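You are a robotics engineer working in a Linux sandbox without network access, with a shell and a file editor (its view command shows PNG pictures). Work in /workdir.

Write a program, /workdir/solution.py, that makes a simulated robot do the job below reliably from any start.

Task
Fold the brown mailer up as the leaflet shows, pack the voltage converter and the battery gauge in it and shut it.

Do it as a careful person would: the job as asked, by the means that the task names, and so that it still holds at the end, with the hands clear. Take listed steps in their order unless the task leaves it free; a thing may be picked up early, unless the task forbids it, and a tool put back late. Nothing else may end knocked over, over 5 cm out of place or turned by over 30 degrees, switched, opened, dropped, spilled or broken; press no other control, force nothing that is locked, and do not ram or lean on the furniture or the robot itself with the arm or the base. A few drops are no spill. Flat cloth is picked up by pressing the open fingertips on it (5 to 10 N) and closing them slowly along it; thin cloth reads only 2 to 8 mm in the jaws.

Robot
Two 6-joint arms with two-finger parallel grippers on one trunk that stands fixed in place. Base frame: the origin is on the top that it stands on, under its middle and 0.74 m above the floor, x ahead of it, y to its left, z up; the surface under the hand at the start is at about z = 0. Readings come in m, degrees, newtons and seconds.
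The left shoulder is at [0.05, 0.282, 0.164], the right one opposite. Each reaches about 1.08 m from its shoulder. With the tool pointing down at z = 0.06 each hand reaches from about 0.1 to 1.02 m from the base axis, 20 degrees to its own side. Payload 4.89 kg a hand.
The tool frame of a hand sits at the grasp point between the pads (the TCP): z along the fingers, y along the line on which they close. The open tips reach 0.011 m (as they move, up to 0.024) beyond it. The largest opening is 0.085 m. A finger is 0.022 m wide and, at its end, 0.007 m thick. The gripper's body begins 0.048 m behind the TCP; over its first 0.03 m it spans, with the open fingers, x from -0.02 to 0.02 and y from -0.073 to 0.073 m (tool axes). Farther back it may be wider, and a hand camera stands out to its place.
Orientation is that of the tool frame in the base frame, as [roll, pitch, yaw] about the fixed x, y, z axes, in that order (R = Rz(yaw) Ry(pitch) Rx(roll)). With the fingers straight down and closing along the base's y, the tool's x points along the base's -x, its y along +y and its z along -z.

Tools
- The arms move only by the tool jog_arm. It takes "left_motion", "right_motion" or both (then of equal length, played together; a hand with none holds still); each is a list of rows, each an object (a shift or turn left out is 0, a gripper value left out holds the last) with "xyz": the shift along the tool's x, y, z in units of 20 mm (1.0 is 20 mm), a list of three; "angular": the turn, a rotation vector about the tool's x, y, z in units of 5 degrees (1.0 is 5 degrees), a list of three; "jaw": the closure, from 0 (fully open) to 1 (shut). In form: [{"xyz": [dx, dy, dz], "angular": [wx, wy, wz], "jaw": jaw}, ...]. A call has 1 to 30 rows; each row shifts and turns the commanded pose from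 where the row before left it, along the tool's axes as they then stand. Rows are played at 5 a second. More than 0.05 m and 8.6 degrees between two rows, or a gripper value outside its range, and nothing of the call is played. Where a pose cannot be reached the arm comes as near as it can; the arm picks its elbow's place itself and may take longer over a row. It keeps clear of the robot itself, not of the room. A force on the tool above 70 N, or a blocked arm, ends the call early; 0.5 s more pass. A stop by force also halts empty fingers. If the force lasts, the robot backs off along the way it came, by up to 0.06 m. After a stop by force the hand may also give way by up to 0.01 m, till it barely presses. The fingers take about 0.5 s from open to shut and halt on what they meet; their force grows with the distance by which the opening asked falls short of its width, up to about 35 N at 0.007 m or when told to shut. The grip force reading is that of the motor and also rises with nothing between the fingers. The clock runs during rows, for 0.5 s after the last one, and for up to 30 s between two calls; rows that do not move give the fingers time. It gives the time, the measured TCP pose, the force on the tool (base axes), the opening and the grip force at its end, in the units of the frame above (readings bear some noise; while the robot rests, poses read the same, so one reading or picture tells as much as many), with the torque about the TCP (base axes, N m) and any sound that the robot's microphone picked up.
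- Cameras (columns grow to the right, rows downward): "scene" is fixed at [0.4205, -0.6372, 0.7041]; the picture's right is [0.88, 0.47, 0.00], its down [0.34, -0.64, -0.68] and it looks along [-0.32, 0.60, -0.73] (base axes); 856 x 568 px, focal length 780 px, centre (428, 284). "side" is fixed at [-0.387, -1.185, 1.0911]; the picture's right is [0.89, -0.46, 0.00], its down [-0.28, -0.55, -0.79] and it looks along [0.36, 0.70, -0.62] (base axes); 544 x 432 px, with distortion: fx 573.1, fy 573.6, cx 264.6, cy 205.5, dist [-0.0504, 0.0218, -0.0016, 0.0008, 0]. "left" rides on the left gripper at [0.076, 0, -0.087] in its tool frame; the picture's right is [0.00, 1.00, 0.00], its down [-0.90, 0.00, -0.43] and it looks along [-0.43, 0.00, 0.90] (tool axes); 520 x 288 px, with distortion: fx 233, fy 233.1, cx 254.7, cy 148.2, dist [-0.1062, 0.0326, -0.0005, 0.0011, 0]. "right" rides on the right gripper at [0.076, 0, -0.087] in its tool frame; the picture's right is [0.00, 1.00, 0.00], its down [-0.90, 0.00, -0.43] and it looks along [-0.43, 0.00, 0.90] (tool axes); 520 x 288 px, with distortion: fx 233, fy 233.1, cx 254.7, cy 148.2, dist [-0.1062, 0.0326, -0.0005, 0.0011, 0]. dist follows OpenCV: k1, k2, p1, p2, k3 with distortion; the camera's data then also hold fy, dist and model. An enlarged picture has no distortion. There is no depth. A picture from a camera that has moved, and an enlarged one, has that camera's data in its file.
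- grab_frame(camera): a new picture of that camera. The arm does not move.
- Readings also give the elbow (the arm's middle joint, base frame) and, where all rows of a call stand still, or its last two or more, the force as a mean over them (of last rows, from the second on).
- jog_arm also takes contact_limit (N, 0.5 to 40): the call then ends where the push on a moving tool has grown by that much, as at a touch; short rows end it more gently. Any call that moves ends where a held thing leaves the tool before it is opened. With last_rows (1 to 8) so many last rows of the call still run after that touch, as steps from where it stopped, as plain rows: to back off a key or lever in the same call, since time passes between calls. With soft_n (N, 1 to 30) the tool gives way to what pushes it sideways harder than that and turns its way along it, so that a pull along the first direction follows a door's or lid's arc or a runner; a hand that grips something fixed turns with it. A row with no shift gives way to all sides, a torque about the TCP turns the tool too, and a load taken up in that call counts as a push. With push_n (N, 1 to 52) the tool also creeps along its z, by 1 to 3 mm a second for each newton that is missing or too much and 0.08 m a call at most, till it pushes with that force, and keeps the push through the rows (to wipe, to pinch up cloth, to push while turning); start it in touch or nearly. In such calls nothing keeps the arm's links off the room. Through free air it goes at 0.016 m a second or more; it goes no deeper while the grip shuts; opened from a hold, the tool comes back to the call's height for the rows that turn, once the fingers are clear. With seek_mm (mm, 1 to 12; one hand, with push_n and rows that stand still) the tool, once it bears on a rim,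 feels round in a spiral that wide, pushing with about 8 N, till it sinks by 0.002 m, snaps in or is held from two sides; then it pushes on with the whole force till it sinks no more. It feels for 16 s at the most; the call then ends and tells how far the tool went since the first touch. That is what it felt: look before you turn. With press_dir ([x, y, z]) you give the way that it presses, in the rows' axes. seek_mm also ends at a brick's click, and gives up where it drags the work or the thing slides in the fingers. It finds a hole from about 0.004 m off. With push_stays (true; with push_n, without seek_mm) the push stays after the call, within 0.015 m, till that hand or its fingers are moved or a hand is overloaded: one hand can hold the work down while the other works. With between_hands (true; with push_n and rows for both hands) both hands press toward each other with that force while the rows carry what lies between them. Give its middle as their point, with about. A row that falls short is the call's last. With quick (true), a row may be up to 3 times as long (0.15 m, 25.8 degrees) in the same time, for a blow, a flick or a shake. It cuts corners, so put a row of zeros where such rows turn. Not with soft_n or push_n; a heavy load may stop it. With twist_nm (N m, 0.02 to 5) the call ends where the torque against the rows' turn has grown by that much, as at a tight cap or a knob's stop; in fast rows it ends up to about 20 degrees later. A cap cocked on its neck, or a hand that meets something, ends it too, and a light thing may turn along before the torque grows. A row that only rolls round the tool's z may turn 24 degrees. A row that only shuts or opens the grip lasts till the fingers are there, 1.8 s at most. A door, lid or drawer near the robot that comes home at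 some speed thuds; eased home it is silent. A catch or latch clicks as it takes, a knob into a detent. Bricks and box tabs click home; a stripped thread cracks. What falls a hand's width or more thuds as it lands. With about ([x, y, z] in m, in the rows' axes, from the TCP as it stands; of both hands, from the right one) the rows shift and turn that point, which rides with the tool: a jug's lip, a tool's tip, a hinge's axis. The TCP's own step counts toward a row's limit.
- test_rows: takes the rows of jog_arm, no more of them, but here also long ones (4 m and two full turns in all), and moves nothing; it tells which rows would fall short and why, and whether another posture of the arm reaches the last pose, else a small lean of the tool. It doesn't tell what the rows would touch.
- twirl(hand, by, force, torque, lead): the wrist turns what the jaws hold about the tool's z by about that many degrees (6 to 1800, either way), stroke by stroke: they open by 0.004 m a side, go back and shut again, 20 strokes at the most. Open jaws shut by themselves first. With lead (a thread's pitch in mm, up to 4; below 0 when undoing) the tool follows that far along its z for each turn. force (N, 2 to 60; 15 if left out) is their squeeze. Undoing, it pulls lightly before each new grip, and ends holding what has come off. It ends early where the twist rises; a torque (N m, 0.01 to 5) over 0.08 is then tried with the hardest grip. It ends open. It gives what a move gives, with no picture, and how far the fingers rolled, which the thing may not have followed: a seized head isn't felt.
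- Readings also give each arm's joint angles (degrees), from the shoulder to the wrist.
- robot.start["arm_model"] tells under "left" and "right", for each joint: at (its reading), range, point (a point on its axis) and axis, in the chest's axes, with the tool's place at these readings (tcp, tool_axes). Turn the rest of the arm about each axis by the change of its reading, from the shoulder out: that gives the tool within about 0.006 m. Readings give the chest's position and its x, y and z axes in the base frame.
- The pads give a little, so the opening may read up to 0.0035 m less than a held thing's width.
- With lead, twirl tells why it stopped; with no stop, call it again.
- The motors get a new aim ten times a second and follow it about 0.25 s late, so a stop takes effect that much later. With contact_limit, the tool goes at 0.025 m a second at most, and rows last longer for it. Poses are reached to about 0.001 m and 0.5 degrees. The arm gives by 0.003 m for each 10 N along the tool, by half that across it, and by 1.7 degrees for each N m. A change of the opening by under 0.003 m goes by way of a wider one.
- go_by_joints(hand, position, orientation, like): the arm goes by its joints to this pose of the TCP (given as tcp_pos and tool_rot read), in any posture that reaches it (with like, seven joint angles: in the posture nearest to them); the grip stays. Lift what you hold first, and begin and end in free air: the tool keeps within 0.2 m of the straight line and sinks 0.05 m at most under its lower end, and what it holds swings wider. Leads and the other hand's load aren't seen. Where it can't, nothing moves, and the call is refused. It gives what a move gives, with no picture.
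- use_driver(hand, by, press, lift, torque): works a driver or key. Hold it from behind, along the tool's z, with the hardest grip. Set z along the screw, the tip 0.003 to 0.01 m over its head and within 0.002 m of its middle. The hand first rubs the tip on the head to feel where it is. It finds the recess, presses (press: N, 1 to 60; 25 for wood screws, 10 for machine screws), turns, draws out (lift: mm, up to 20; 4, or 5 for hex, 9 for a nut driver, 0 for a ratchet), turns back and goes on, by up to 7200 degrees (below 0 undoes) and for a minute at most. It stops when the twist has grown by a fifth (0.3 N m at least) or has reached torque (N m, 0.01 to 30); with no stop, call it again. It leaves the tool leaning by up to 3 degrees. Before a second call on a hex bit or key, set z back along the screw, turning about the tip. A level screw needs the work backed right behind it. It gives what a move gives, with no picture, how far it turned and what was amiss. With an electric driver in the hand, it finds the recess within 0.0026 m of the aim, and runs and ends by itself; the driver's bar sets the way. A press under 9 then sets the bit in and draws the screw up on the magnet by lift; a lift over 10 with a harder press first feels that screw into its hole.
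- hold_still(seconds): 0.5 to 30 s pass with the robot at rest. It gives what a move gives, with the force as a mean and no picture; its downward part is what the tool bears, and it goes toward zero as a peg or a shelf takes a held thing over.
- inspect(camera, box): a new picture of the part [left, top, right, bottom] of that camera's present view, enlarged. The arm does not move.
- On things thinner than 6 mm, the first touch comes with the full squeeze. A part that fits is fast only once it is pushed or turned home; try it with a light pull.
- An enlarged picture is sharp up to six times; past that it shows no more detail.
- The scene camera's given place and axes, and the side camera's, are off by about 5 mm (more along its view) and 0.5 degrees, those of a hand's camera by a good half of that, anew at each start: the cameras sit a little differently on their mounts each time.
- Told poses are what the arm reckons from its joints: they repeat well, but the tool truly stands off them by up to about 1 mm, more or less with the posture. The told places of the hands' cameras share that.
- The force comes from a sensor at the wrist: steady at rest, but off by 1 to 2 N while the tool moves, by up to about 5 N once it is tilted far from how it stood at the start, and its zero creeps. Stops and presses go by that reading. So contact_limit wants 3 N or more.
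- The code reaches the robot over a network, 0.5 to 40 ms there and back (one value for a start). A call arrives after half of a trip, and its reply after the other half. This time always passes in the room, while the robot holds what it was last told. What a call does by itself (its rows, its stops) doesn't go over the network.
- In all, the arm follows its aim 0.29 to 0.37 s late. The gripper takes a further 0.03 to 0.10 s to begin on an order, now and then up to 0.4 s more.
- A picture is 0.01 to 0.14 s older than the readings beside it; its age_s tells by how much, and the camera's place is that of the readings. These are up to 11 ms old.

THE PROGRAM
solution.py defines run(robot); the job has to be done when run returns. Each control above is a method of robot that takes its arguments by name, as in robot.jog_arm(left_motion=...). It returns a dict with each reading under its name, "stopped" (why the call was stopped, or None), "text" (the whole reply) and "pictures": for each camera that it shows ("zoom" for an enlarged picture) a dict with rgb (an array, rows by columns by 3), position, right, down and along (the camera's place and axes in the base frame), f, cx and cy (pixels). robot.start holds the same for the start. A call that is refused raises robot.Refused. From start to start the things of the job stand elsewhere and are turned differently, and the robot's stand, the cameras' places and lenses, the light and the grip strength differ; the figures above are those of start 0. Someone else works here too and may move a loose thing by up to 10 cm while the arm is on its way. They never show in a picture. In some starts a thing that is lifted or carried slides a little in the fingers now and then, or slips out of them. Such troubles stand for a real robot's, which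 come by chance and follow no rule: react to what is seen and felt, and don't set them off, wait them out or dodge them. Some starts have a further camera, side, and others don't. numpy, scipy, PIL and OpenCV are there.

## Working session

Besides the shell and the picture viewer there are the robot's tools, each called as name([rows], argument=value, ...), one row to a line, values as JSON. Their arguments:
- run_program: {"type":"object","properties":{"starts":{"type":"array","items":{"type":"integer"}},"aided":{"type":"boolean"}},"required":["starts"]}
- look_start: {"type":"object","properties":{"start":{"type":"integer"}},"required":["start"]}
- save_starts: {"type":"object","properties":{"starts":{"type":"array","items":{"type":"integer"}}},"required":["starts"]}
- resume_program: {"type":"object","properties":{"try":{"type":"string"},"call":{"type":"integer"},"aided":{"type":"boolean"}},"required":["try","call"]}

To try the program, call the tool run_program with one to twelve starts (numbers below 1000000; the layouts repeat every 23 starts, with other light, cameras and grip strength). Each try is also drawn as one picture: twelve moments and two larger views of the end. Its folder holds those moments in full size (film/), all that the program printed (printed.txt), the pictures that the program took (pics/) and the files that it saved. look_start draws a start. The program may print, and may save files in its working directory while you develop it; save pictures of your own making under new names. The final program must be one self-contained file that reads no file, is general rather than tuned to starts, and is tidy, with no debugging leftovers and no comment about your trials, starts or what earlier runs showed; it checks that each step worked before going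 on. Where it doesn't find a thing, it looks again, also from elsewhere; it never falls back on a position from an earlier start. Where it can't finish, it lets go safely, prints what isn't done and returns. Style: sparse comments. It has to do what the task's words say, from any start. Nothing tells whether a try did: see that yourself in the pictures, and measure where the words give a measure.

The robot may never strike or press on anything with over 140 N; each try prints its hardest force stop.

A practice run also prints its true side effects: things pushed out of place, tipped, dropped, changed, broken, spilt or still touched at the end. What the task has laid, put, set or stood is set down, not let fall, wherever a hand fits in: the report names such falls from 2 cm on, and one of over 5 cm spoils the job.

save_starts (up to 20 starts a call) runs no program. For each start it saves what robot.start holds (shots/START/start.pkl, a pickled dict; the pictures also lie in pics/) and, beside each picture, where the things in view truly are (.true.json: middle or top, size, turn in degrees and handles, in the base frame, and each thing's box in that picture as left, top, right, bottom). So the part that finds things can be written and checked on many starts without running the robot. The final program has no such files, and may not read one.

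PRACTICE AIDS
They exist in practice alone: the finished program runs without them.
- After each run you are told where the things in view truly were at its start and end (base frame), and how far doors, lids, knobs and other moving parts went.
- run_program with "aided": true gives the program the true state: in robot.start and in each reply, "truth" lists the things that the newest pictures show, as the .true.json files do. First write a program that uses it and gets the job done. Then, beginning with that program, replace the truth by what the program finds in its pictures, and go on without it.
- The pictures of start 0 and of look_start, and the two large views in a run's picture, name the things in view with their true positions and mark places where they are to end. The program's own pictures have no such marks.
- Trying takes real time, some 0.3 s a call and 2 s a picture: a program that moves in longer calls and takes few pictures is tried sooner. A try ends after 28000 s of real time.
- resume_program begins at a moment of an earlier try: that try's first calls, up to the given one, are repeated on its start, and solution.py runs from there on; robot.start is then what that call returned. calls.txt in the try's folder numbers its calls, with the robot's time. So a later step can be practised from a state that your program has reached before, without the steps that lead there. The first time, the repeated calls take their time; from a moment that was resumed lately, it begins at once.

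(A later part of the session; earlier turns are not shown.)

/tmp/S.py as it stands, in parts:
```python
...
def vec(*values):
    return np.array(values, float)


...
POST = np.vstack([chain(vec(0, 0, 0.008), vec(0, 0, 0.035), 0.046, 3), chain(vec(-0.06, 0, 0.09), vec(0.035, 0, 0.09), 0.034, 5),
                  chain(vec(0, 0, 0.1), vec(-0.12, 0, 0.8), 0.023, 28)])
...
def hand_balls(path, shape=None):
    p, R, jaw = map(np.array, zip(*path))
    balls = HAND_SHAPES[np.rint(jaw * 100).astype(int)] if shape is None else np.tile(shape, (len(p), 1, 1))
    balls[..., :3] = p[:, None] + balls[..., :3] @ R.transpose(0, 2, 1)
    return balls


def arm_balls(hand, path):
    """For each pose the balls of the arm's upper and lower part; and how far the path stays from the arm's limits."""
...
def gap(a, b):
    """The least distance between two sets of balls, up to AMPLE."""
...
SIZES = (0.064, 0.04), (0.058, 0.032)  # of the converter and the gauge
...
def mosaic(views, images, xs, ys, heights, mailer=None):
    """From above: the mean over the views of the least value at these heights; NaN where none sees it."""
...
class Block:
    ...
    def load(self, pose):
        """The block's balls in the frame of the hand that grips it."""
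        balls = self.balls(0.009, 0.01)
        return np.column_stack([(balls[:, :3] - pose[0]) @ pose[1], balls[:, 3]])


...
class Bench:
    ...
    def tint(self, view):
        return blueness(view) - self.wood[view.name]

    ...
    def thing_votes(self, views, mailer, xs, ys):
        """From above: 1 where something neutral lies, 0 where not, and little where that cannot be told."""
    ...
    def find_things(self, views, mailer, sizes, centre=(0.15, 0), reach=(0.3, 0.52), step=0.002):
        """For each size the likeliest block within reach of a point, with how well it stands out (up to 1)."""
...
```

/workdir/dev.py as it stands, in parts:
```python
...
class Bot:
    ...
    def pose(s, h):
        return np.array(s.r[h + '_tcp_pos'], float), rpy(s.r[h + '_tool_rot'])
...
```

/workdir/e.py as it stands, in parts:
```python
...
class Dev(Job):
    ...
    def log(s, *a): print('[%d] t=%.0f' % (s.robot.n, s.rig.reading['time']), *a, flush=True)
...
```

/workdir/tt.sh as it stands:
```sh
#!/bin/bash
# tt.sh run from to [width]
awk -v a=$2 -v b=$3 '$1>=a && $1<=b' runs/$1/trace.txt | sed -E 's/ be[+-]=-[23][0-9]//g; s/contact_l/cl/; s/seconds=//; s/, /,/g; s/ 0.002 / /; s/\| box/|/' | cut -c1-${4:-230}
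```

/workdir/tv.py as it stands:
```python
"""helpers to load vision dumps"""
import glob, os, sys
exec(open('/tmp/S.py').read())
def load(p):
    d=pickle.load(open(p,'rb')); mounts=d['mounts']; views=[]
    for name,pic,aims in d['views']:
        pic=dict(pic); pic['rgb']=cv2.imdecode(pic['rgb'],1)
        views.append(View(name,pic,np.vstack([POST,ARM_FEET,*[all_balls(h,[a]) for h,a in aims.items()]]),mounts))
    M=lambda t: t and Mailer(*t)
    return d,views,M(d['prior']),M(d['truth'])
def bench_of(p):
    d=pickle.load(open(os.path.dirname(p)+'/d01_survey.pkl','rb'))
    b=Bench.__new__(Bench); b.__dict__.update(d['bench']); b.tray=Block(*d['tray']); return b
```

```bash
cd /workdir; grep -n slide runs/066_start85/log.txt | cut -c1-100; ./tt.sh 066_start85 38 52 200;  ./tt.sh 066_start85 61 73 200; ./tt.sh 066_start44 608 676 260 | sed -E 's/ (o|t|i|fe|be|w)[+-]=[0-9]+//g' | grep -v '^[0-9]* [0-9]* j .=1 ' | cut -c1-170 | awk 'NR<=44'; grep slide runs/066_start44/log.txt | tail -5
```

```text
4:[38] t=113   slide left [0.1096 0.1715] -101.22201375199467
6:[60] t=178   slide left [0.1276 0.1508] -114.74867219506712
8:[82] t=268   slide left [0.1304 0.173 ] -102.94312412188701
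10:[105] t=349   slide left [0.0889 0.1456] -115.41025750801461
12:[125] t=435   slide left [0.1386 0.1683] -97.22088782412357
17:[157] t=537   slide left [0.1554 0.1624] -105.68008210745829
25:[232] t=789   slide left [0.1486 0.0926] -94.74926024129832
30:[276] t=908   slide left [ 0.23   -0.0764] -223.83007518731387
32:[293] t=984   slide left [0.3008 0.1518] -258.80484563122013
38 113 j R=1  | 0.14 0.082 -101.0 0 
39 121 j L=27  | l [155.6,124.1,54.9] o72.5 F[-0.2,-0.4,0.5] | 0.14 0.082 -101.0 0 
41 123 j L=1  | l [155.7,124.1,24.8] o72.5 F[-0.5,-0.2,0.1] | 0.14 0.082 -101.0 0 
42 125 j L=8 cl=4.0 STOP | l [155.7,124.0,15.7] o72.5 F[0.1,0.0,1.2] | 0.14 0.082 -101.0 0 
43 130 j L=20  | l [126.9,111.9,18.6] o72.7 F[3.0,1.3,4.7] | 0.158 0.171 -115.0 0 
44 132 j L=5  | l [140.4,116.5,57.1] o72.5 F[-0.1,-0.6,0.0] | 0.158 0.172 -115.0 0 
45 133 j L=3  | l [140.5,115.8,112.1] o72.5 F[0.5,-0.3,0.1] | 0.158 0.172 -115.0 0 
46 136 j L=11  | l [100.2,-32.7,267.4] o85.3 F[1.0,0.0,-0.3] | 0.158 0.172 -115.0 0 
48 141 j L=22  | 0.158 0.172 -115.0 0 
49 147 j R=26  | r [99.8,-11.9,266.7] o82.8 F[-0.0,0.1,0.4] | 0.158 0.172 -115.0 0 
51 153 j R=26  | 0.158 0.172 -115.0 0 
52 159 j L=18  | l [11.4,29.5,280.7] o85.3 F[0.1,-0.3,-0.3] | 0.158 0.172 -115.0 0 
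61 213 j L=21  | l [-156.0,124.3,53.6] o72.7 F[-0.0,-0.2,0.3] | 0.158 0.172 -115.0 0 
62 214 j L=1  | l [-154.0,125.0,54.6] o72.7 F[-0.0,0.3,0.3] | 0.158 0.172 -115.0 0 
64 216 j L=1  | l [-153.8,125.0,25.3] o72.7 F[0.4,0.1,0.2] | 0.158 0.172 -115.0 0 
65 218 j L=8 cl=4.0 STOP | l [-154.0,125.0,15.6] o72.7 F[0.4,-0.1,0.2] | 0.158 0.172 -115.0 0 
66 221 j L=11  | l [-142.4,120.2,17.8] o73.2 F[-1.0,1.0,2.6] | 0.15 0.114 -103.0 0 
67 222 j L=5  | l [-156.6,123.2,57.0] o72.7 F[0.4,-0.3,0.0] | 0.15 0.114 -103.0 0 
68 224 j L=3  | l [-156.6,123.3,111.4] o72.7 F[0.1,-0.2,0.2] | 0.15 0.114 -103.0 0 
69 227 j L=12  | l [-12.4,-4.9,280.5] o83.5 F[-0.3,0.2,-0.4] | 0.15 0.114 -103.0 0 
71 232 j L=19  | 0.15 0.114 -103.0 0 
72 233 j L=1  | 0.15 0.114 -103.0 0 
73 238 j R=25  | r [54.1,-34.3,268.0] o82.8 F[0.1,0.4,0.8] | 0.15 0.114 -103.0 0 
609 1904 j R=24  | r [100.3,-2.7,113.3] o0.0 F[-0.3,1.2,-1.4] | 0.227 -0.129 -169.0 0 front=89 back=87 flap=38
613 1909 j R=8 cl=4.0 STOP | r [100.0,-6.7,83.4] o0.0 F[0.3,1.5,0.5] | 0.227 -0.129 -169.0 0 front=89 back=87 flap=38
614 1911 j R=6 push_n=30 push_stay=True  | r [98.7,-6.9,82.1] o0.0 F[2.0,7.7,31.8] | 0.227 -0.129 -169.0 0 front=89 back=87 flap=38
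615 1918 j L=28  | l [-10.1,96.6,206.1] o44.8 F[-0.6,-1.3,0.0] | r [98.8,-6.4,82.1] o0.0 F[1.5,5.8,28.5] | 0.227 -0.128 -169.0 0 front=89 back=87 flap=38
616 1920 j L=10 cl=25  | l [-10.1,65.5,197.6] o44.8 F[-0.1,-0.2,0.6] | r [98.8,-6.7,82.1] o0.0 F[1.7,5.4,28.3] | 0.227 -0.128 -169.0 0 front=89 back=87 lid=3 flap=41
617 1924 j L=9 cl=25  | l [-9.9,39.1,177.9] o48.0 F[-0.4,-1.6,3.9] | r [98.8,-6.8,82.1] o0.0 F[1.8,4.4,28.0] | 0.227 -0.128 -169.0 0 front=89 back=90 lid=7 flap=67
618 1926 j L=10 cl=25  | l [-9.8,17.2,152.4] o48.0 F[0.5,-1.2,5.2] | r [98.9,-6.9,82.1] o0.0 F[1.9,4.3,27.9] | 0.227 -0.128 -169.0 0 front=89 back=91 lid=18 flap=102
619 1929 j L=12 cl=25  | l [-9.8,-12.3,122.0] o43.2 F[-0.3,-0.4,6.5] | r [98.9,-7.0,82.0] o0.0 F[2.4,3.1,30.0] | 0.227 -0.128 -169.0 0 front=89 back=91 lid=41 flap=118
620 1931 j L=11 cl=25 STOP | l [-9.9,-19.5,111.7] o44.8 F[0.4,2.2,1.8] | r [98.9,-7.0,82.0] o0.0 F[2.3,3.2,29.7] | 0.227 -0.128 -169.0 0 front=89 back=91 lid=49 flap=118
621 1933 j L=6 cl=25  | l [-10.4,-37.0,93.9] o28.1 F[1.1,5.0,3.6] | r [99.0,-6.9,81.7] o0.0 F[0.0,0.2,28.8] | 0.227 -0.124 -167.0 0 front=89 back=91 lid=72 flap=128
622 1935 j L=7 cl=25  | l [-10.8,-43.3,82.2] o60.8 F[0.7,2.9,5.4] | r [100.9,-7.1,81.0] o0.0 F[-0.5,0.1,29.4] | 0.228 -0.118 -164.0 0 front=83 back=91 lid=77 flap=97
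623 1937 j L=4 cl=25  | l [-10.9,-43.2,79.9] o60.0 F[0.1,-0.4,3.1] | r [101.0,-7.0,80.9] o0.0 F[-0.3,-0.0,29.4] | 0.228 -0.118 -164.0 0 front=83 back=91 lid=85 flap=93
624 1939 j L=6 cl=12  | l [-10.7,-41.2,72.0] o61.2 F[1.4,1.8,13.5] | r [101.1,-7.0,80.9] o0.0 F[0.3,0.6,29.3] | 0.228 -0.118 -164.0 0 front=83 back=91 lid=91 flap=88
625 1943 h 4  | l [-10.8,-41.2,72.0] o61.2 F[1.1,1.2,13.6] | r [101.1,-7.0,80.9] o0.0 F[0.5,0.2,29.3] | 0.228 -0.118 -164.0 0 front=83 back=91 lid=91 flap=88
626 1944 j L=3  | l [-11.6,-50.8,121.0] o59.6 F[0.2,-0.6,0.1] | r [101.2,-7.0,80.9] o0.0 F[0.9,0.7,29.2] | 0.228 -0.118 -164.0 0 front=83 back=91 lid=91 flap=88
627 1946 j R=3  | l [-11.6,-50.7,120.9] o59.6 F[0.2,-0.5,0.5] | r [124.4,-19.7,118.1] o0.0 F[0.3,1.0,-1.5] | 0.228 -0.118 -164.0 0 front=83 back=91 lid=91 flap=88
628 1953 j L=28  | r [124.3,-19.6,117.9] o0.0 F[0.1,1.1,-1.8] | 0.228 -0.118 -164.0 0 front=83 back=91 lid=91 flap=88
629 1958 j R=22  | 0.228 -0.118 -164.0 0 front=83 back=91 lid=91 flap=88
630 1964 j L=24  | l [-108.6,-22.1,278.2] o82.8 F[-0.2,0.2,1.2] | 0.228 -0.118 -164.0 0 front=83 back=91 lid=91 flap=88
632 1970 j L=24  | 0.228 -0.118 -164.0 0 front=83 back=91 lid=91 flap=88
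633 1975 j R=21  | r [68.2,-78.4,277.9] o85.3 F[-0.2,0.6,-1.1] | 0.228 -0.118 -164.0 0 front=83 back=91 lid=91 flap=88
635 1980 j R=21  | 0.228 -0.118 -164.0 0 front=83 back=91 lid=91 flap=88
636 1990 j L=28  | l [-116.5,-1.5,56.9] o59.2 F[0.0,-0.3,0.9] | 0.228 -0.118 -164.0 0 front=83 back=91 lid=91 flap=88
638 1997 j L=28  | 0.228 -0.118 -164.0 0 front=83 back=91 lid=91 flap=88
640 2004 j L=23  | l [-109.0,-44.9,279.2] o85.3 F[0.0,-0.3,1.4] | 0.228 -0.118 -164.0 0 front=83 back=91 lid=91 flap=88
643 2010 j L=23  | 0.228 -0.118 -164.0 0 front=83 back=91 lid=91 flap=88
645 2016 j R=21  | r [68.8,-82.8,277.4] o85.3 F[-0.6,0.4,-1.2] | 0.228 -0.118 -164.0 0 front=83 back=91 lid=91 flap=88
648 2022 j R=21  | 0.228 -0.118 -164.0 0 front=83 back=91 lid=91 flap=88
650 2032 j L=28  | l [-115.2,-0.5,57.9] o58.8 F[-0.0,-0.5,1.1] | 0.228 -0.118 -164.0 0 front=83 back=91 lid=91 flap=88
652 2035 j L=8 cl=4.0  | l [-115.6,-1.0,11.7] o58.8 F[-0.1,-0.2,0.8] | 0.228 -0.118 -164.0 0 front=83 back=91 lid=91 flap=88
653 2042 j L=29  | 0.228 -0.118 -164.0 0 front=83 back=91 lid=91 flap=88
655 2048 j L=23  | l [-107.5,-45.1,278.0] o84.4 F[-0.1,-0.6,0.9] | 0.228 -0.118 -164.0 0 front=83 back=91 lid=91 flap=88
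658 2054 j L=23  | 0.228 -0.118 -164.0 0 front=83 back=91 lid=91 flap=88
659 2059 j R=21  | r [72.0,-84.3,278.8] o85.3 F[-0.5,0.5,-1.4] | 0.228 -0.118 -164.0 0 front=83 back=91 lid=91 flap=88
661 2064 j R=21  | 0.228 -0.118 -164.0 0 front=83 back=91 lid=91 flap=88
662 2073 j L=28  | l [-115.6,-2.2,54.7] o58.8 F[0.1,-0.5,1.1] | 0.228 -0.118 -164.0 0 front=83 back=91 lid=91 flap=88
665 2082 j L=28  | 0.228 -0.118 -164.0 0 front=83 back=91 lid=91 flap=88
666 2087 j L=23  | l [-110.9,-43.5,279.4] o84.8 F[-0.1,-0.4,1.2] | 0.228 -0.118 -164.0 0 front=83 back=91 lid=91 flap=88
668 2093 j L=23  | 0.228 -0.118 -164.0 0 front=83 back=91 lid=91 flap=88
669 2098 j R=21  | r [71.8,-84.0,279.3] o85.3 F[-0.4,0.8,-1.3] | 0.228 -0.118 -164.0 0 front=83 back=91 lid=91 flap=88
671 2103 j R=21  | 0.228 -0.118 -164.0 0 front=83 back=91 lid=91 flap=88
673 2113 j L=28  | l [-114.1,-1.2,58.6] o59.2 F[-0.2,-0.8,1.1] | 0.228 -0.118 -164.0 0 front=83 back=91 lid=91 flap=88
676 2117 j L=8 cl=4.0  | l [-115.3,-0.1,12.1] o59.2 F[-0.1,-0.7,1.6] | 0.228 -0.118 -164.0 0 front=83 back=91 lid=91 flap=88
[593] t=1837   slide left [ 0.2279 -0.1282] -168.6454248541616
[635] t=1980   slide left [ 0.2202 -0.1167] -163.84654619908147
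[649] t=2023   slide left [ 0.2186 -0.1169] -164.04993596862835
[661] t=2064   slide left [ 0.2191 -0.1172] -164.0555899471171
[672] t=2104   slide left [ 0.2188 -0.1174] -163.88636200891617
```

View /workdir/runs/066_start85/film.png

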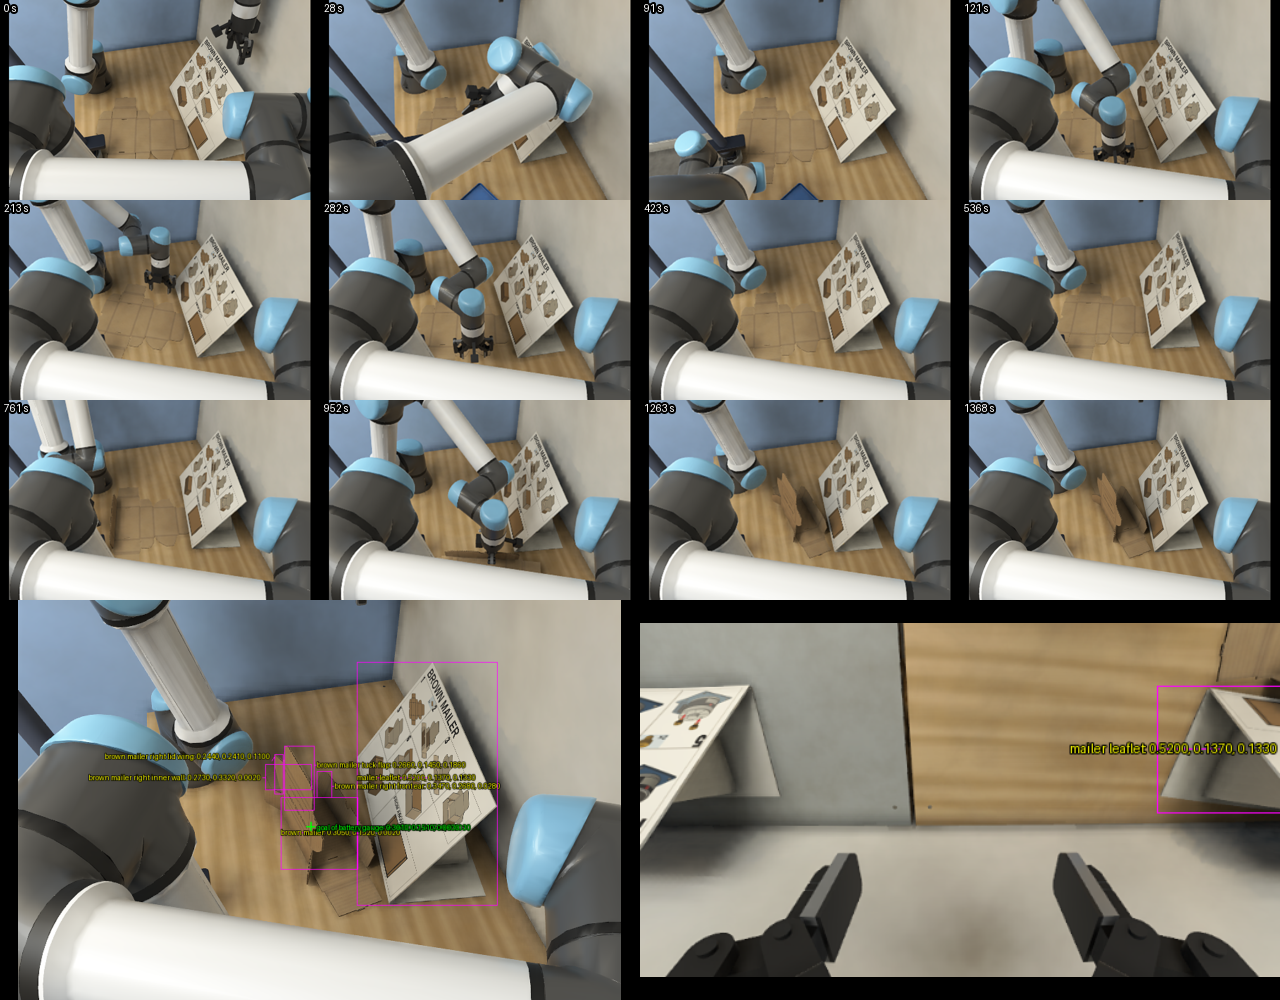

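```bash
cd /workdir; grep -rhoi '"name": "[^"]*"' shots/*/pics/*.true.json start0/pics/*.true.json 2>/dev/null | grep -v "brown mailer " | sort | uniq -c | sort -rn | head -20; grep -rl "post tray" --include=*.json --include=*.txt . | head; python3 - <<'E'
import pickle
L=pickle.load(open('layouts.pkl','rb'))
for n in (0,6,16,18): print(n,{k:v for k,v in L[n].items() if 'brown mailer ' not in k})
E
./tt.sh 066_start85 24 38 200;  ./tt.sh 066_start85 277 305 150 | grep -v '^[0-9]* [0-9]* j .=1 '
```

```text
     92 "name": "voltage converter"
     92 "name": "brown mailer"
     92 "name": "battery gauge"
     24 "name": "brass thumb nut"
     16 "name": "mailer leaflet"
     16 "name": "burnt brushplate"
     12 "name": "motor end cover"
      8 "name": "blue parts tray"
0 {'brown mailer': (0.148, 0.132, 0.002, -64.0), 'voltage converter': (0.207, -0.283, 0.012, 102.0), 'battery gauge': (0.107, -0.103, 0.009, 23.0), 'mailer leaflet': (0.51, 0.003, 0.133, -88.0), 'blue tray': None}
6 {'brown mailer': (0.159, 0.144, 0.002, -99.0), 'voltage converter': (0.225, -0.22, 0.012, 11.0), 'battery gauge': (0.226, -0.134, 0.009, 118.0), 'mailer leaflet': (0.488, -0.087, 0.134, -98.0), 'blue tray': None}
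16 {'brown mailer': (0.14, 0.082, 0.002, -101.0), 'voltage converter': (0.01, -0.227, 0.008, 84.0), 'battery gauge': (0.011, -0.129, 0.009, 178.0), 'mailer leaflet': (0.496, 0.098, 0.134, -88.0), 'blue tray': None}
18 {'brown mailer': (0.142, 0.106, 0.002, -101.0), 'voltage converter': (0.237, -0.194, 0.012, -164.0), 'battery gauge': (0.009, -0.203, 0.009, -95.0), 'mailer leaflet': (0.511, 0.023, 0.134, -85.0), 'blue tray': None}
24 60 j R=1  | 0.14 0.082 -101.0 0 
25 85 j R=25  | r [235.6,-93.0,91.8] o55.5 F[-1.1,-0.0,0.4] | 0.14 0.082 -101.0 0 
26 86 j R=1  | r [233.2,-91.9,90.7] o55.5 F[-0.7,0.1,0.4] | 0.14 0.082 -101.0 0 
28 88 j R=8 cl=10  | r [232.7,-91.3,52.2] o55.5 F[-0.5,0.0,0.5] | 0.14 0.082 -101.0 0 
29 91 j R=11 cl=5  | r [232.8,-91.3,30.0] o55.5 F[-0.4,0.4,0.3] | 0.14 0.082 -101.0 0 
30 93 j R=2  | r [232.7,-91.4,30.1] o32.0 F[0.3,0.6,0.6] | 0.14 0.082 -101.0 0 
31 94 j R=3  | r [233.5,-91.6,89.8] o32.0 F[-0.1,0.2,-0.5] | 0.14 0.082 -101.0 0 
32 99 j R=22  | r [361.3,235.8,71.4] o32.0 F[-1.9,0.0,0.0] | 0.14 0.082 -101.0 0 
33 101 j R=6 cl=6  | r [360.6,236.6,42.0] o32.0 F[-1.4,-0.2,1.4] | 0.14 0.082 -101.0 0 
34 104 j R=14 cl=4 STOP | r [360.7,237.1,30.3] o32.0 F[-1.3,-0.1,0.8] | 0.14 0.082 -101.0 0 
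35 105 j R=2  | r [360.7,237.0,30.3] o41.3 F[-1.0,-0.2,0.4] | 0.14 0.082 -101.0 0 
36 106 j R=3  | r [360.4,236.9,70.7] o41.3 F[-1.2,0.2,0.8] | 0.14 0.082 -101.0 0 
37 112 j R=23  | 0.14 0.082 -101.0 0 
38 113 j R=1  | 0.14 0.082 -101.0 0 
277 934 j L=21  | l [-34.3,-28.1,137.1] o30.5 F[0.3,-0.3,-0.3] | 0.153 0.094 0.019 -94.0 20 back=20 front=77
279 938 j L=10 cl=12  | l [-34.0,-37.1,83.0] o30.0 F[0.2,-0.4,-0.2] | 0.153 0.094 0.019 -94.0 20 back=20 front=77
280 939 j L=2  | l [-34.1,-37.2,82.9] o2.7 F[0.2,-0.8,0.0] | 0.153 0.094 0.019 -94.0 20 back=20 front=81
281 946 j L=30  | l [-34.0,-37.1,83.4] o2.7 F[-0.3,-0.4,0.2] | 0.183 -0.108 0.02 -139.0 20 back=20 front=80
282 952 j L=30  | l [-34.2,-37.2,83.6] o2.7 F[0.3,0.7,-0.2] | 0.251 -0.125 0.02 164.0 20 back=21 front=80
283 955 j L=11  | l [-33.7,-37.3,83.3] o2.7 F[-0.4,1.3,-0.1] | 0.229 -0.08 0.02 136.0 20 back=21 front=80
284 957 j L=2  | l [-33.8,-36.9,83.3] o30.0 F[-0.2,0.9,-0.1] | 0.229 -0.08 0.02 136.0 21 back=21 front=80
285 958 j L=3  | l [-33.8,-27.5,137.2] o30.0 F[0.3,1.1,-0.9] | 0.229 -0.08 0.02 136.0 21 back=21 front=80
286 964 j L=25  | l [74.5,-21.0,267.8] o83.3 F[0.0,1.0,0.4] | 0.229 -0.08 0.02 136.0 21 back=21 front=80
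288 970 j L=22  | 0.229 -0.08 0.02 136.0 21 back=21 front=80
290 977 j R=27  | r [-71.8,-24.3,267.1] o85.3 F[0.5,-1.4,0.1] | 0.229 -0.08 0.02 136.0 21 back=21 front=80
293 984 j R=27  | 0.229 -0.08 0.02 136.0 21 back=21 front=80
294 1019 j L=24  | l [35.4,-23.3,135.9] o30.5 F[0.6,1.1,0.3] | 0.229 -0.08 0.02 136.0 21 back=21 front=80
296 1024 j L=10 cl=12  | l [34.5,-35.4,82.4] o30.5 F[-0.2,0.6,0.2] | 0.229 -0.08 0.02 136.0 21 back=21 front=80
297 1025 j L=2  | l [34.5,-35.4,82.3] o2.7 F[-0.1,0.7,-0.1] | 0.229 -0.08 0.02 136.0 21 back=21 front=81
298 1032 j L=30  | l [34.8,-35.9,81.4] o2.7 F[-1.1,0.4,0.4] | 0.299 0.131 0.02 101.0 20 back=21 front=82
299 1033 j L=2  | l [34.6,-35.9,81.7] o2.7 F[-0.6,0.6,0.7] | 0.299 0.151 0.02 101.0 20 back=21 front=82
300 1034 j L=2  | l [34.6,-35.7,81.6] o30.0 F[-0.7,0.7,-0.1] | 0.299 0.151 0.02 101.0 21 back=21 front=81
301 1035 j L=3  | l [34.9,-23.8,135.2] o30.0 F[-0.7,1.1,-0.5] | 0.299 0.151 0.02 101.0 21 back=21 front=81
302 1038 j L=9  | l [73.1,-20.4,267.4] o85.3 F[-0.5,0.8,0.1] | 0.299 0.151 0.02 101.0 21 back=21 front=81
304 1042 j L=19  | 0.299 0.151 0.02 101.0 21 back=21 front=81
305 1048 j R=23  | r [-72.5,-19.8,265.9] o85.3 F[0.2,-0.4,1.1] | 0.299 0.151 0.02 101.0 21 back=21 front=81
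```

```bash
cd /workdir; export OMP_NUM_THREADS=1; cat > /tmp/q.py <<'E'
exec(open('/tmp/S.py').read())
import glob
for p in sorted(glob.glob('runs/*/log.txt')):
    L=open(p).read().split('\n')
    for i,l in enumerate(L):
        if "robot's body" in l or 'meet the robot' in l:
            h='left' if 'left hand' in l else 'right'
            for k in L[i+1:i+3]:
                if k.strip().startswith(h):
                    v=[eval(x) for x in re.findall(r'\[[^\]]*\]',k)]
                    R=Rotation.from_euler('xyz',v[1],True).as_matrix(); pose=(vec(*v[0]),R,0)
                    up,lo,sl=arm_balls(h,[pose]); out=[]
                    for jaw in (0,.5,1):
                        own=hand_balls([(pose[0],R,jaw)])
                        d=np.linalg.norm(own[0,:,None,:3]-up[0,None,:,:3],axis=2)-own[0,:,None,3]-up[0,None,:,3]
                        out.append('%.0f%s'%(d.min()*1000,tuple(map(int,np.unravel_index(d.argmin(),d.shape)))))
                    print(p[5:-8],h,v[0],v[1],*out,'post hand %.0f lower %.0f'%(gap(hand_balls([pose]),POST)*1000,gap(lo,POST)*1000),re.search(r'short by.*?\)',l)[0], 'elbow err',(up[0,-1,:3]-v[2]).round(3))
E
python3 /tmp/q.py; ./tt.sh 066_start48 286 291 200; tail -12 runs/066_start48/log.txt | cut -c1-200
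```

```text
055_start2 left [0.1828, 0.2707, 0.1576] [-159.0, 22.4, 48.3] 29(3, 4) 40(3, 4) 50(3, 5) post hand 30 lower 30 short by 0.02 m and 7.0 degrees) elbow err [-0.001 -0.014 -0.   ]
055_start2 left [0.1798, 0.2676, 0.1522] [-159.4, 23.2, 46.5] 28(3, 4) 40(3, 4) 50(3, 5) post hand 30 lower 30 short by 0.015 m and 5.0 degrees) elbow err [ 0.    -0.013  0.   ]
055_start2 left [0.1831, 0.2733, 0.158] [-158.7, 22.1, 48.9] 28(3, 4) 38(3, 4) 50(3, 5) post hand 30 lower 30 short by 0.02 m and 7.0 degrees) elbow err [ 0.    -0.013  0.   ]
065_start38 left [0.0419, 0.1984, 0.1047] [-168.3, 29.4, 9.0] 32(11, 5) 39(11, 5) 45(13, 5) post hand 30 lower 30 short by 0.014 m and 0.0 degrees) elbow err [-0.008 -0.01  -0.   ]
066_start48 left [0.1822, 0.2704, 0.1561] [-158.8, 23.1, 47.8] 29(3, 4) 39(3, 4) 50(3, 5) post hand 30 lower 30 short by 0.019 m and 7.0 degrees) elbow err [-0.    -0.013 -0.   ]
286 862 j L=22  | 0.276 0.03 -72.0 0 i+=86 t+=93 o+=90 fe+=89 be+=89 front=89 back=87 fe-=89 o-=90 t-=85 i-=94 be-=89
287 866 j R=19  | r [125.2,9.0,278.5] o85.3 F[1.2,1.4,-2.3] | 0.276 0.03 -72.0 0 i+=86 t+=93 o+=90 fe+=89 be+=89 front=89 back=87 fe-=89 o-=90 t-=85 i-=94 be-=89
289 871 j R=19  | 0.276 0.03 -72.0 0 i+=86 t+=93 o+=90 fe+=89 be+=89 front=89 back=87 fe-=89 o-=90 t-=85 i-=94 be-=89
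290 879 j L=29  | l [-257.6,-14.9,156.1] o68.4 F[0.3,1.6,0.4] | 0.276 0.03 -72.0 0 i+=86 t+=93 o+=90 fe+=89 be+=89 front=89 back=87 fe-=89 o-=90 t-=85 i-=94 be-=89
[236] t=729   seen err 0.1 -0.4 0.0  moved -0 1 0 agree 0.36 | true  | est 
[236] t=729   plan right 1 room 18 [4, 0, 0, 0, 0, 6] cpu 10
   [271] ['heard: click']
   [277] stop: row 14 (right hand): the force on the tool changed by as much as
[289] t=871   seen err 0.6 -0.6 0.1  moved 0 -0 0 agree 0.38 | true  | est 
[289] t=871 packing
   [290] ["left hand out of reach, approached as far as the arm can: row 22 (row 22: the arm would meet the robot's body; short by 0.019 m and 7.0 degrees)"]
     left [0.1822, 0.2704, 0.1561] [-158.8, 23.1, 47.8] elbow [-0.148, 0.42, 0.535]
     right [0.4604, -0.4698, 0.3812] [-179.7, 0.1, -179.8] elbow [-0.0351, -0.365, 0.5749]
packing: a hand cannot reach its place
travel:447 < travel:1427 < park:1431 < clear_off:1550 < do:1953
[290] t=879 FAIL Cramped('the left hand finds no free way') front=89 back=87 o+=90 t+=93 i+=86 fe+=89 be+=89 o-=90 t-=85 i-=94 fe-=89 be-=89
```

```bash
cd /workdir; head -5 runs/066_start48/calls.txt | cut -c1-200; ls runs/066_start48/pics | head -4; ls runs/066_start48/pics | wc -l; grep -n "body\|self" fake.py | head; grep -n -B2 -A3 "robot's body" runs/055_start2/log.txt | cut -c1-160 | head -40
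```

```text
1 3.9 s jog_arm
2 7.6 s jog_arm
3 7.7 s grab_frame
4 10.6 s jog_arm
5 10.6 s grab_frame
000_left.json
000_left.png
000_right.json
000_right.png
82
29-[296] t=861   seen err -0.5 -2.4 -0.4  moved 0 -2 0 agree 0.39 | true front=89 | est front=76
30-[296] t=861 packing
31:   [297] ["left hand out of reach, approached as far as the arm can: row 22 (row 22: the arm would meet the robot's body; short by 0.02 m and 7.0 degrees)"]
32-     left [0.1828, 0.2707, 0.1576] [-159.0, 22.4, 48.3] elbow [-0.1509, 0.421, 0.533]
33-     right [0.4588, -0.4702, 0.3802] [179.9, 0.0, -180.0] elbow [-0.0349, -0.364, 0.5749]
34-packing: a hand cannot reach its place
35-[307] t=900   seen err -0.1 -1.8 -0.2  moved -0 -2 -0 agree 0.41 | true front=89 | est 
36-[307] t=900 packing
37:   [308] ["left hand out of reach, approached as far as the arm can: row 22 (row 22: the arm would meet the robot's body; short by 0.015 m and 5.0 degrees)"]
38-     left [0.1798, 0.2676, 0.1522] [-159.4, 23.2, 46.5] elbow [-0.1491, 0.423, 0.534]
39-     right [0.459, -0.4703, 0.3792] [180.0, -0.1, 179.7] elbow [-0.035, -0.3649, 0.5752]
40-packing: a hand cannot reach its place
41-[318] t=940   seen err -0.2 -2.1 -0.2  moved -0 -2 -0 agree 0.41 | true  | est 
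42-[318] t=940 packing
43:   [319] ["left hand out of reach, approached as far as the arm can: row 22 (row 22: the arm would meet the robot's body; short by 0.02 m and 7.0 degrees)"]
44-     left [0.1831, 0.2733, 0.158] [-158.7, 22.1, 48.9] elbow [-0.153, 0.4189, 0.5319]
45-     right [0.4587, -0.4696, 0.3805] [179.9, 0.1, -180.0] elbow [-0.035, -0.364, 0.5741]
46-logged:2035 < do:1875 < do:2037 < run:2043
```

```bash
cd /workdir; ./tt.sh 066_start49 190 204 200 | grep -v '^[0-9]* [0-9]* j .=1 '; ./tt.sh 066_start49 220 232 200 | grep -v '^[0-9]* [0-9]* j .=1 '; echo; python3 - <<'E'
import glob,re
for r in sorted(glob.glob('runs/06[56]_*')):
    T=open(r+'/trace.txt').read().split('\n')
    for i,l in enumerate(T):
        if 'push_n=25' in l:
            f=lambda l:' '.join(re.findall(r'(?:front|back|lid)=\d+',l))+' o'+'/'.join(re.findall(r' o(\d+\.\d)',l))
            print(r[5:],f(T[i]),'|',f(T[i+1]),'|',f(T[i+3]),'|',f(T[i+8]))
E
```

```text
190 574 j R=23  | r [-176.7,0.7,88.5] o0.0 F[-1.4,-0.7,-0.5] | 0.231 -0.141 0.015 10.0 15 front=72 back=15 lid=16
192 576 j R=2  | r [-176.9,1.0,37.0] o0.0 F[-1.3,-0.3,-0.3] | 0.231 -0.143 10.0 0 front=72 back=15 lid=16
193 578 j R=8 cl=4.0 STOP | r [-177.0,0.7,28.5] o0.0 F[-1.5,-0.9,1.7] | 0.231 -0.143 10.0 0 front=72 back=15 lid=16
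194 580 j R=6 push_n=35 push_stay=True  | r [-177.1,1.1,27.2] o0.0 F[-2.6,-9.3,34.4] | 0.231 -0.143 10.0 0 front=72 back=15 lid=16
195 585 j L=20  | l [36.4,272.1,111.7] o0.0 F[1.1,-1.2,2.2] | r [-177.1,1.2,27.2] o0.0 F[-2.5,-8.9,34.2] | 0.231 -0.143 10.0 0 front=72 back=15 lid=16
196 588 j L=13  | l [37.1,209.7,162.7] o0.0 F[1.0,-0.4,2.0] | r [-177.1,1.2,27.2] o0.0 F[-2.6,-8.7,33.9] | 0.231 -0.143 10.0 0 front=72 back=27 lid=28
197 595 j L=30  | l [36.0,-22.0,124.5] o0.0 F[0.2,-1.1,1.5] | r [-177.1,1.3,27.2] o0.0 F[-5.0,-7.2,34.7] | 0.231 -0.143 10.0 0 front=72 back=13 lid=28
198 597 j L=8  | l [36.1,38.9,63.3] o0.0 F[0.5,-0.9,1.3] | r [-177.1,1.3,27.2] o0.0 F[-4.9,-7.1,34.9] | 0.231 -0.143 10.0 0 front=72 back=13 lid=17
199 599 j L=9  | l [35.7,16.9,42.4] o0.0 F[-0.2,0.0,0.7] | r [-177.0,1.3,27.2] o0.0 F[-4.7,-6.9,34.5] | 0.231 -0.143 10.0 0 front=72 back=13 lid=17
200 620 h 20  | l [35.8,16.8,42.4] o0.0 F[0.1,-0.4,0.3] | r [-176.9,1.5,27.3] o0.0 F[-4.4,-6.4,34.4] | 0.231 -0.143 10.0 0 front=72 back=13 lid=17
201 622 j L=10  | l [36.2,95.7,74.7] o0.0 F[1.7,-1.5,2.6] | r [-176.9,1.5,27.3] o0.0 F[-4.4,-6.0,34.3] | 0.231 -0.143 10.0 0 front=72 back=13 lid=17
202 624 j R=3  | l [34.5,96.2,74.7] o0.0 F[1.5,-1.4,3.0] | r [-194.5,15.0,66.9] o0.0 F[-1.6,-0.5,-0.8] | 0.231 -0.143 9.0 0 front=72 back=14 lid=17
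203 630 j L=25  | r [-194.4,14.9,66.7] o0.0 F[-1.3,-0.6,-0.6] | 0.231 -0.143 9.0 0 front=72 back=14 lid=17
220 691 j R=23  | r [-176.6,-2.1,58.8] o0.0 F[-1.1,-0.6,-0.5] | 0.231 -0.143 9.0 0 front=72 back=14 lid=17
224 696 j R=8 cl=4.0 STOP | r [-176.7,0.1,29.0] o0.0 F[-1.0,-0.8,1.4] | 0.231 -0.143 9.0 0 front=72 back=14 lid=17
225 698 j R=6 push_n=35 push_stay=True  | r [-176.8,0.7,27.1] o0.0 F[-2.4,-9.2,35.5] | 0.231 -0.143 9.0 0 front=72 back=14 lid=17
226 702 j L=20  | l [33.8,285.0,90.3] o0.0 F[0.6,-1.1,1.7] | r [-176.8,0.8,27.1] o0.0 F[-1.9,-9.5,35.7] | 0.231 -0.143 9.0 0 front=72 back=14 lid=17
227 706 j L=13  | l [33.9,224.3,149.9] o0.0 F[0.9,-0.1,1.6] | r [-176.7,0.9,27.1] o0.0 F[-2.2,-9.4,35.7] | 0.231 -0.143 9.0 0 front=72 back=23 lid=24
228 712 j L=30  | l [36.9,-21.7,123.5] o0.0 F[0.6,-0.9,1.6] | r [-177.0,-0.0,27.1] o0.0 F[-2.1,-9.2,35.0] | 0.231 -0.142 9.0 0 front=72 back=15 lid=24
229 714 j L=8  | l [35.6,39.4,62.7] o0.0 F[0.7,-0.9,1.5] | r [-177.0,-0.0,27.1] o0.0 F[-2.1,-9.0,34.9] | 0.231 -0.142 9.0 0 front=72 back=15 lid=18
230 717 j L=9  | l [35.2,17.4,41.8] o0.0 F[0.2,-0.4,1.3] | r [-177.0,-0.0,27.1] o0.0 F[-1.9,-8.6,35.0] | 0.231 -0.142 9.0 0 front=72 back=15 lid=18
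231 737 h 20  | l [35.6,16.9,41.8] o0.0 F[0.3,-0.7,0.4] | r [-176.9,3.3,27.2] o0.0 F[-2.2,-7.9,34.9] | 0.231 -0.142 10.0 0 front=72 back=15 lid=18
232 740 j L=10  | l [36.2,95.1,74.7] o0.0 F[1.5,-1.5,2.6] | r [-176.9,3.3,27.2] o0.0 F[-2.0,-7.6,34.8] | 0.231 -0.142 10.0 0 front=72 back=15 lid=18

065_start38 front=82 o0.0/2.7 | front=83 back=53 o0.0/3.2 | front=82 back=19 o0.0/2.7 | front=80 back=19 o29.9
065_start40 front=80 o2.7/0.0 | front=81 back=54 o2.7/0.0 | front=80 back=20 o2.7/0.0 | front=80 back=20 o
065_start41 front=76 o2.7/0.0 | back=55 front=76 o2.7/0.0 | back=20 front=76 o2.7/0.0 | back=20 front=76 o0.0
065_start42 front=78 o2.7/0.0 | front=78 back=55 o2.7/0.0 | front=78 back=20 o2.7/0.0 | front=78 back=20 o
065_start46 front=77 o2.9/0.0 | back=54 front=78 o2.9/0.0 | back=20 front=77 o3.2/0.0 | back=20 front=77 o0.0
065_start62 front=76 o3.2/0.0 | back=54 front=77 o2.9/0.0 | back=20 front=76 o2.9/0.0 | back=20 front=76 o29.9
066_start43 front=80 o2.9/0.0 | front=81 back=54 o2.9/0.0 | front=81 back=20 o2.9/0.0 | front=80 back=20 o
066_start44 front=78 o2.7/0.0 | front=79 back=54 o2.7/0.0 | front=78 back=20 o2.7/0.0 | front=78 back=20 o0.0
066_start45 front=82 o2.7/0.0 | front=83 back=54 o2.7/0.0 | front=82 back=20 o2.7/0.0 | front=80 back=20 o
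066_start47 front=79 o2.7/0.0 | front=79 back=54 o2.7/0.0 | front=79 back=20 o2.7/0.0 | front=79 back=20 o0.0
066_start48 front=80 o3.2/0.0 | front=81 back=54 o2.9/0.0 | front=81 back=20 o2.9/0.0 | front=80 back=20 o
066_start49 front=83 o0.0/2.9 | front=98 back=39 o0.0/3.2 | front=98 back=4 o0.0/2.9 | front=80 back=12 o29.9
066_start58 front=79 o2.8/0.0 | front=79 back=54 o2.8/0.0 | front=79 back=20 o2.8/0.0 | front=79 back=20 o0.0
066_start85 front=76 o2.7/0.0 | back=54 front=77 o2.7/0.0 | back=20 front=77 o2.7/0.0 | back=20 front=77 o
```

```bash
cd /workdir; sed -n '/^\[361\]/,/^\[487\]/p' runs/066_start44/log.txt | cut -c1-180; ./tt.sh 066_start44 362 412 130 | grep -v '^[0-9]* [0-9]* j .=1 ' | sed -E 's/\| 0\..*//' ; ls runs/066_start44/*stock*
```

```text
[361] t=1114   stock [[0.244, 0.272]] [23]
[361] t=1114   plan left 0 room 6 [1] cpu 0
packing: a thing does not lie where it was
[374] t=1152   seen err -0.2 -0.6 0.1  moved -0 -0 -0 agree 0.40 | true  | est 
[374] t=1152 packing
[398] t=1209   stock [[-0.096, 0.078]] [23]
[398] t=1209   plan left 0 room 6 [1] cpu 0
   [403] stop: row 3 (left hand): the force on the tool changed by as much as w
packing: the left hand was stopped: stopped in row 3 (left hand): the force on the tool changed by as much as was asked; the commanded pose now lies on the row's line, as far along
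[414] t=1286   seen err -0.6 -0.6 0.1  moved -0 -1 0 agree 0.39 | true  | est 
[414] t=1286 packing
[437] t=1341   stock [[0.22, 0.328]] [23]
[458] t=1401   seen err -0.5 -0.7 0.1  moved -1 -1 0 agree 0.40 | true  | est 
[458] t=1401 packing
[458] t=1401   plan left 0 room 4 [1] cpu 0
[479] t=1462   seen err -0.0 0.5 -0.7  moved 5 1 0 agree 0.38 | true  | est 
[479] t=1462 packing
[487] t=1488   stock [] [23, -28]
362 1122 j L=23  | l [409.6,-14.5,90.2] o56.0 F[-0.6,0.4,0.1] 
365 1129 j L=23  
367 1134 j L=21  | l [108.2,-43.7,280.9] o85.3 F[-0.5,0.1,0.3] 
370 1141 j L=21  
372 1146 j R=21  | r [-109.0,-43.7,278.7] o85.3 F[-1.3,0.1,0.7] 
374 1152 j R=21  
375 1159 j L=25  | l [-13.0,6.4,270.3] o85.3 F[0.4,-0.1,0.1] 
377 1165 j L=25  
378 1170 j R=21  | r [11.6,6.7,269.3] o85.3 F[0.1,-0.5,-0.8] 
381 1176 j R=21  
382 1181 j L=15  
385 1185 j L=10  
387 1188 j L=9  | l [252.8,27.6,299.9] o85.3 F[0.1,-0.6,0.6] 
389 1193 j L=18  
390 1196 j R=15  
392 1200 j R=10  
395 1203 j R=9  | r [13.6,41.0,300.4] o85.3 F[0.5,-0.4,1.7] 
397 1208 j R=18  
399 1230 j L=30  | l [337.4,-97.8,276.3] o74.4 F[0.1,-0.1,0.6] 
400 1237 j L=30  | l [215.3,161.9,160.7] o63.6 F[-0.5,0.1,0.5] 
401 1242 j L=20  | l [232.2,344.2,92.2] o56.8 F[-1.0,-1.4,3.7] 
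403 1243 j L=8 cl=10 STOP | l [232.4,344.3,90.8] o56.8 F[-0.7,0.5,-0.2] 
404 1252 j L=30  | l [242.1,59.3,204.3] o67.7 F[-0.4,0.4,0.4] 
405 1259 j L=30  | l [422.6,-169.5,321.5] o78.4 F[-0.4,0.3,0.2] 
406 1264 j L=20  
408 1270 j L=21  | l [109.0,-42.5,278.7] o84.4 F[-0.1,0.2,1.0] 
410 1275 j L=21  
412 1281 j R=21  | r [-108.8,-43.6,279.0] o85.3 F[-1.2,0.2,1.2] 
runs/066_start44/d28_stock.pkl
runs/066_start44/d30_stock.pkl
runs/066_start44/d32_stock.pkl
runs/066_start44/d36_stock.pkl
```

```bash
cd /workdir; export OMP_NUM_THREADS=1; cat > /tmp/q.py <<'E'
exec(open('tv.py').read())
ims=[]
for n in ('d30','d32'):
    p='runs/066_start44/%s_stock.pkl'%n; d,views,prior,truth=load(p); b=bench_of(p)
    print([(round(s,2),t.size,t.centre[:2].round(3)) for s,t in b.find_things(views,prior,SIZES)], b.leaflet)
    xs,ys=np.arange(-.15,.45,.002),np.arange(-.52,.52,.002)
    v=b.thing_votes(views,prior,xs,ys)
    rgb=np.dstack([np.nan_to_num(mosaic(views,[w.rgb[...,c] for w in views],xs,ys,[.01],prior)) for c in (2,1,0)])
    ims.append(np.vstack([np.dstack([v*255]*3),rgb]).astype(np.uint8))
cv2.imwrite('v.png',np.hstack(ims))
E
python3 /tmp/q.py
```

```text
[(np.float32(0.83), (0.064, 0.04), array([ 0.258, -0.108])), (np.float32(0.63), (0.058, 0.032), array([-0.096,  0.078]))] (np.float64(-0.1499999999999998), np.float64(-0.17199999999999976), np.float64(174.0))
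[(np.float32(0.83), (0.064, 0.04), array([ 0.258, -0.108])), (np.float32(0.55), (0.058, 0.032), array([0.22 , 0.328]))] (np.float64(-0.1499999999999998), np.float64(-0.17199999999999976), np.float64(174.0))
```

View /workdir/v.png

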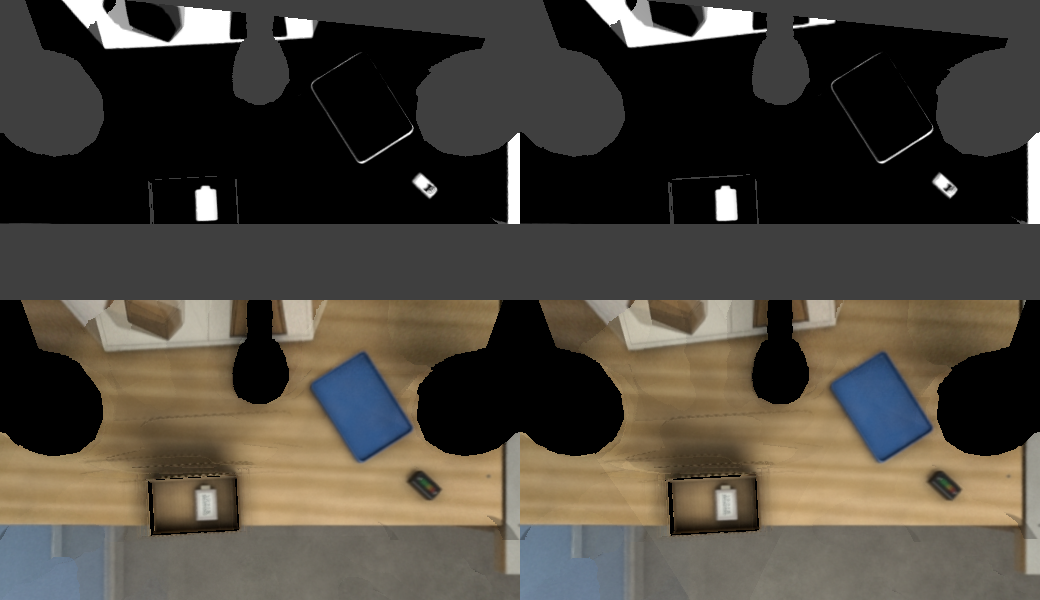

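```bash
cd /workdir; export OMP_NUM_THREADS=1; cat > /tmp/q.py <<'E'
exec(open('tv.py').read())
B=pickle.load(open('benches.pkl','rb')); print(np.round(B[21]['bench']['leaflet'],3))
import glob
for p in sorted(glob.glob('runs/06[3-6]_*/d01_survey.pkl')):
    n=int(p.split('start')[1].split('/')[0]); d=pickle.load(open(p,'rb')); print(n,n%23,np.round(d['bench']['leaflet'],3),np.round(B[n%23]['bench']['leaflet'],3),np.round(d['bench']['depth'],3),np.round(B[n%23]['bench']['depth'],3),len(d['views']))
p='runs/066_start44/d01_survey.pkl'; d,views,prior,truth=load(p); b=bench_of(p)
xs,ys=np.arange(-.35,.45,.002),np.arange(-.52,.52,.002)
rgb=np.dstack([np.nan_to_num(mosaic(views,[w.rgb[...,c] for w in views],xs,ys,[0])) for c in (2,1,0)])
paper=np.nan_to_num(mosaic(views, [(abs(b.tint(view) - 0.5) < 0.25)*1. for view in views], xs, ys, [0]),nan=.5)
cv2.imwrite('v.png',np.hstack([rgb,np.dstack([paper*255]*3)]).astype(np.uint8))
E
python3 /tmp/q.py
```

```text
[ -0.154  -0.184 174.   ]
38 15 [ -0.11    0.052 172.   ] [ -0.11   0.06 172.  ] [-0.35  0.35] [-0.35  0.35] 8
40 17 [ -0.102   0.052 182.   ] [ -0.098   0.048 182.   ] [-0.35  0.35] [-0.35  0.35] 8
41 18 [0.414 0.02  4.   ] [0.414 0.028 4.   ] [-0.054  0.622] [-0.05   0.626] 8
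42 19 [ -0.126   0.02  174.   ] [ -0.126   0.02  176.   ] [-0.35   0.302] [-0.35   0.302] 8
46 0 [0.418 0.    2.   ] [0.418 0.    2.   ] [-0.05   0.626] [-0.05  0.63] 8
62 16 [0.402 0.092 2.   ] [0.402 0.092 2.   ] [-0.05   0.626] [-0.05   0.622] 8
43 20 [ -0.102  -0.044 190.   ] [ -0.102  -0.044 190.   ] [-0.35  0.35] [-0.35  0.35] 8
44 21 [ -0.15   -0.172 174.   ] [ -0.154  -0.184 174.   ] [-0.294  0.302] [-0.35   0.314] 7
45 22 [ -0.122  -0.032 174.   ] [ -0.122  -0.024 174.   ] [-0.35  0.35] [-0.35  0.35] 8
47 1 [ -0.07   -0.096 178.   ] [ -0.07   -0.096 178.   ] [-0.35   0.402] [-0.35   0.402] 8
48 2 [ -0.118   0.008 186.   ] [ -0.11   -0.072 186.   ] [-0.35  0.35] [-0.262  0.35 ] 8
49 3 [ -0.106  -0.028 182.   ] [ -0.102  -0.028 182.   ] [-0.302  0.35 ] [-0.35  0.35] 8
58 12 [ -0.126   0.008 172.   ] [ -0.126   0.008 172.   ] [-0.322  0.302] [-0.35   0.302] 8
85 16 [0.402 0.092 2.   ] [0.402 0.092 2.   ] [-0.05   0.622] [-0.05   0.622] 8
```

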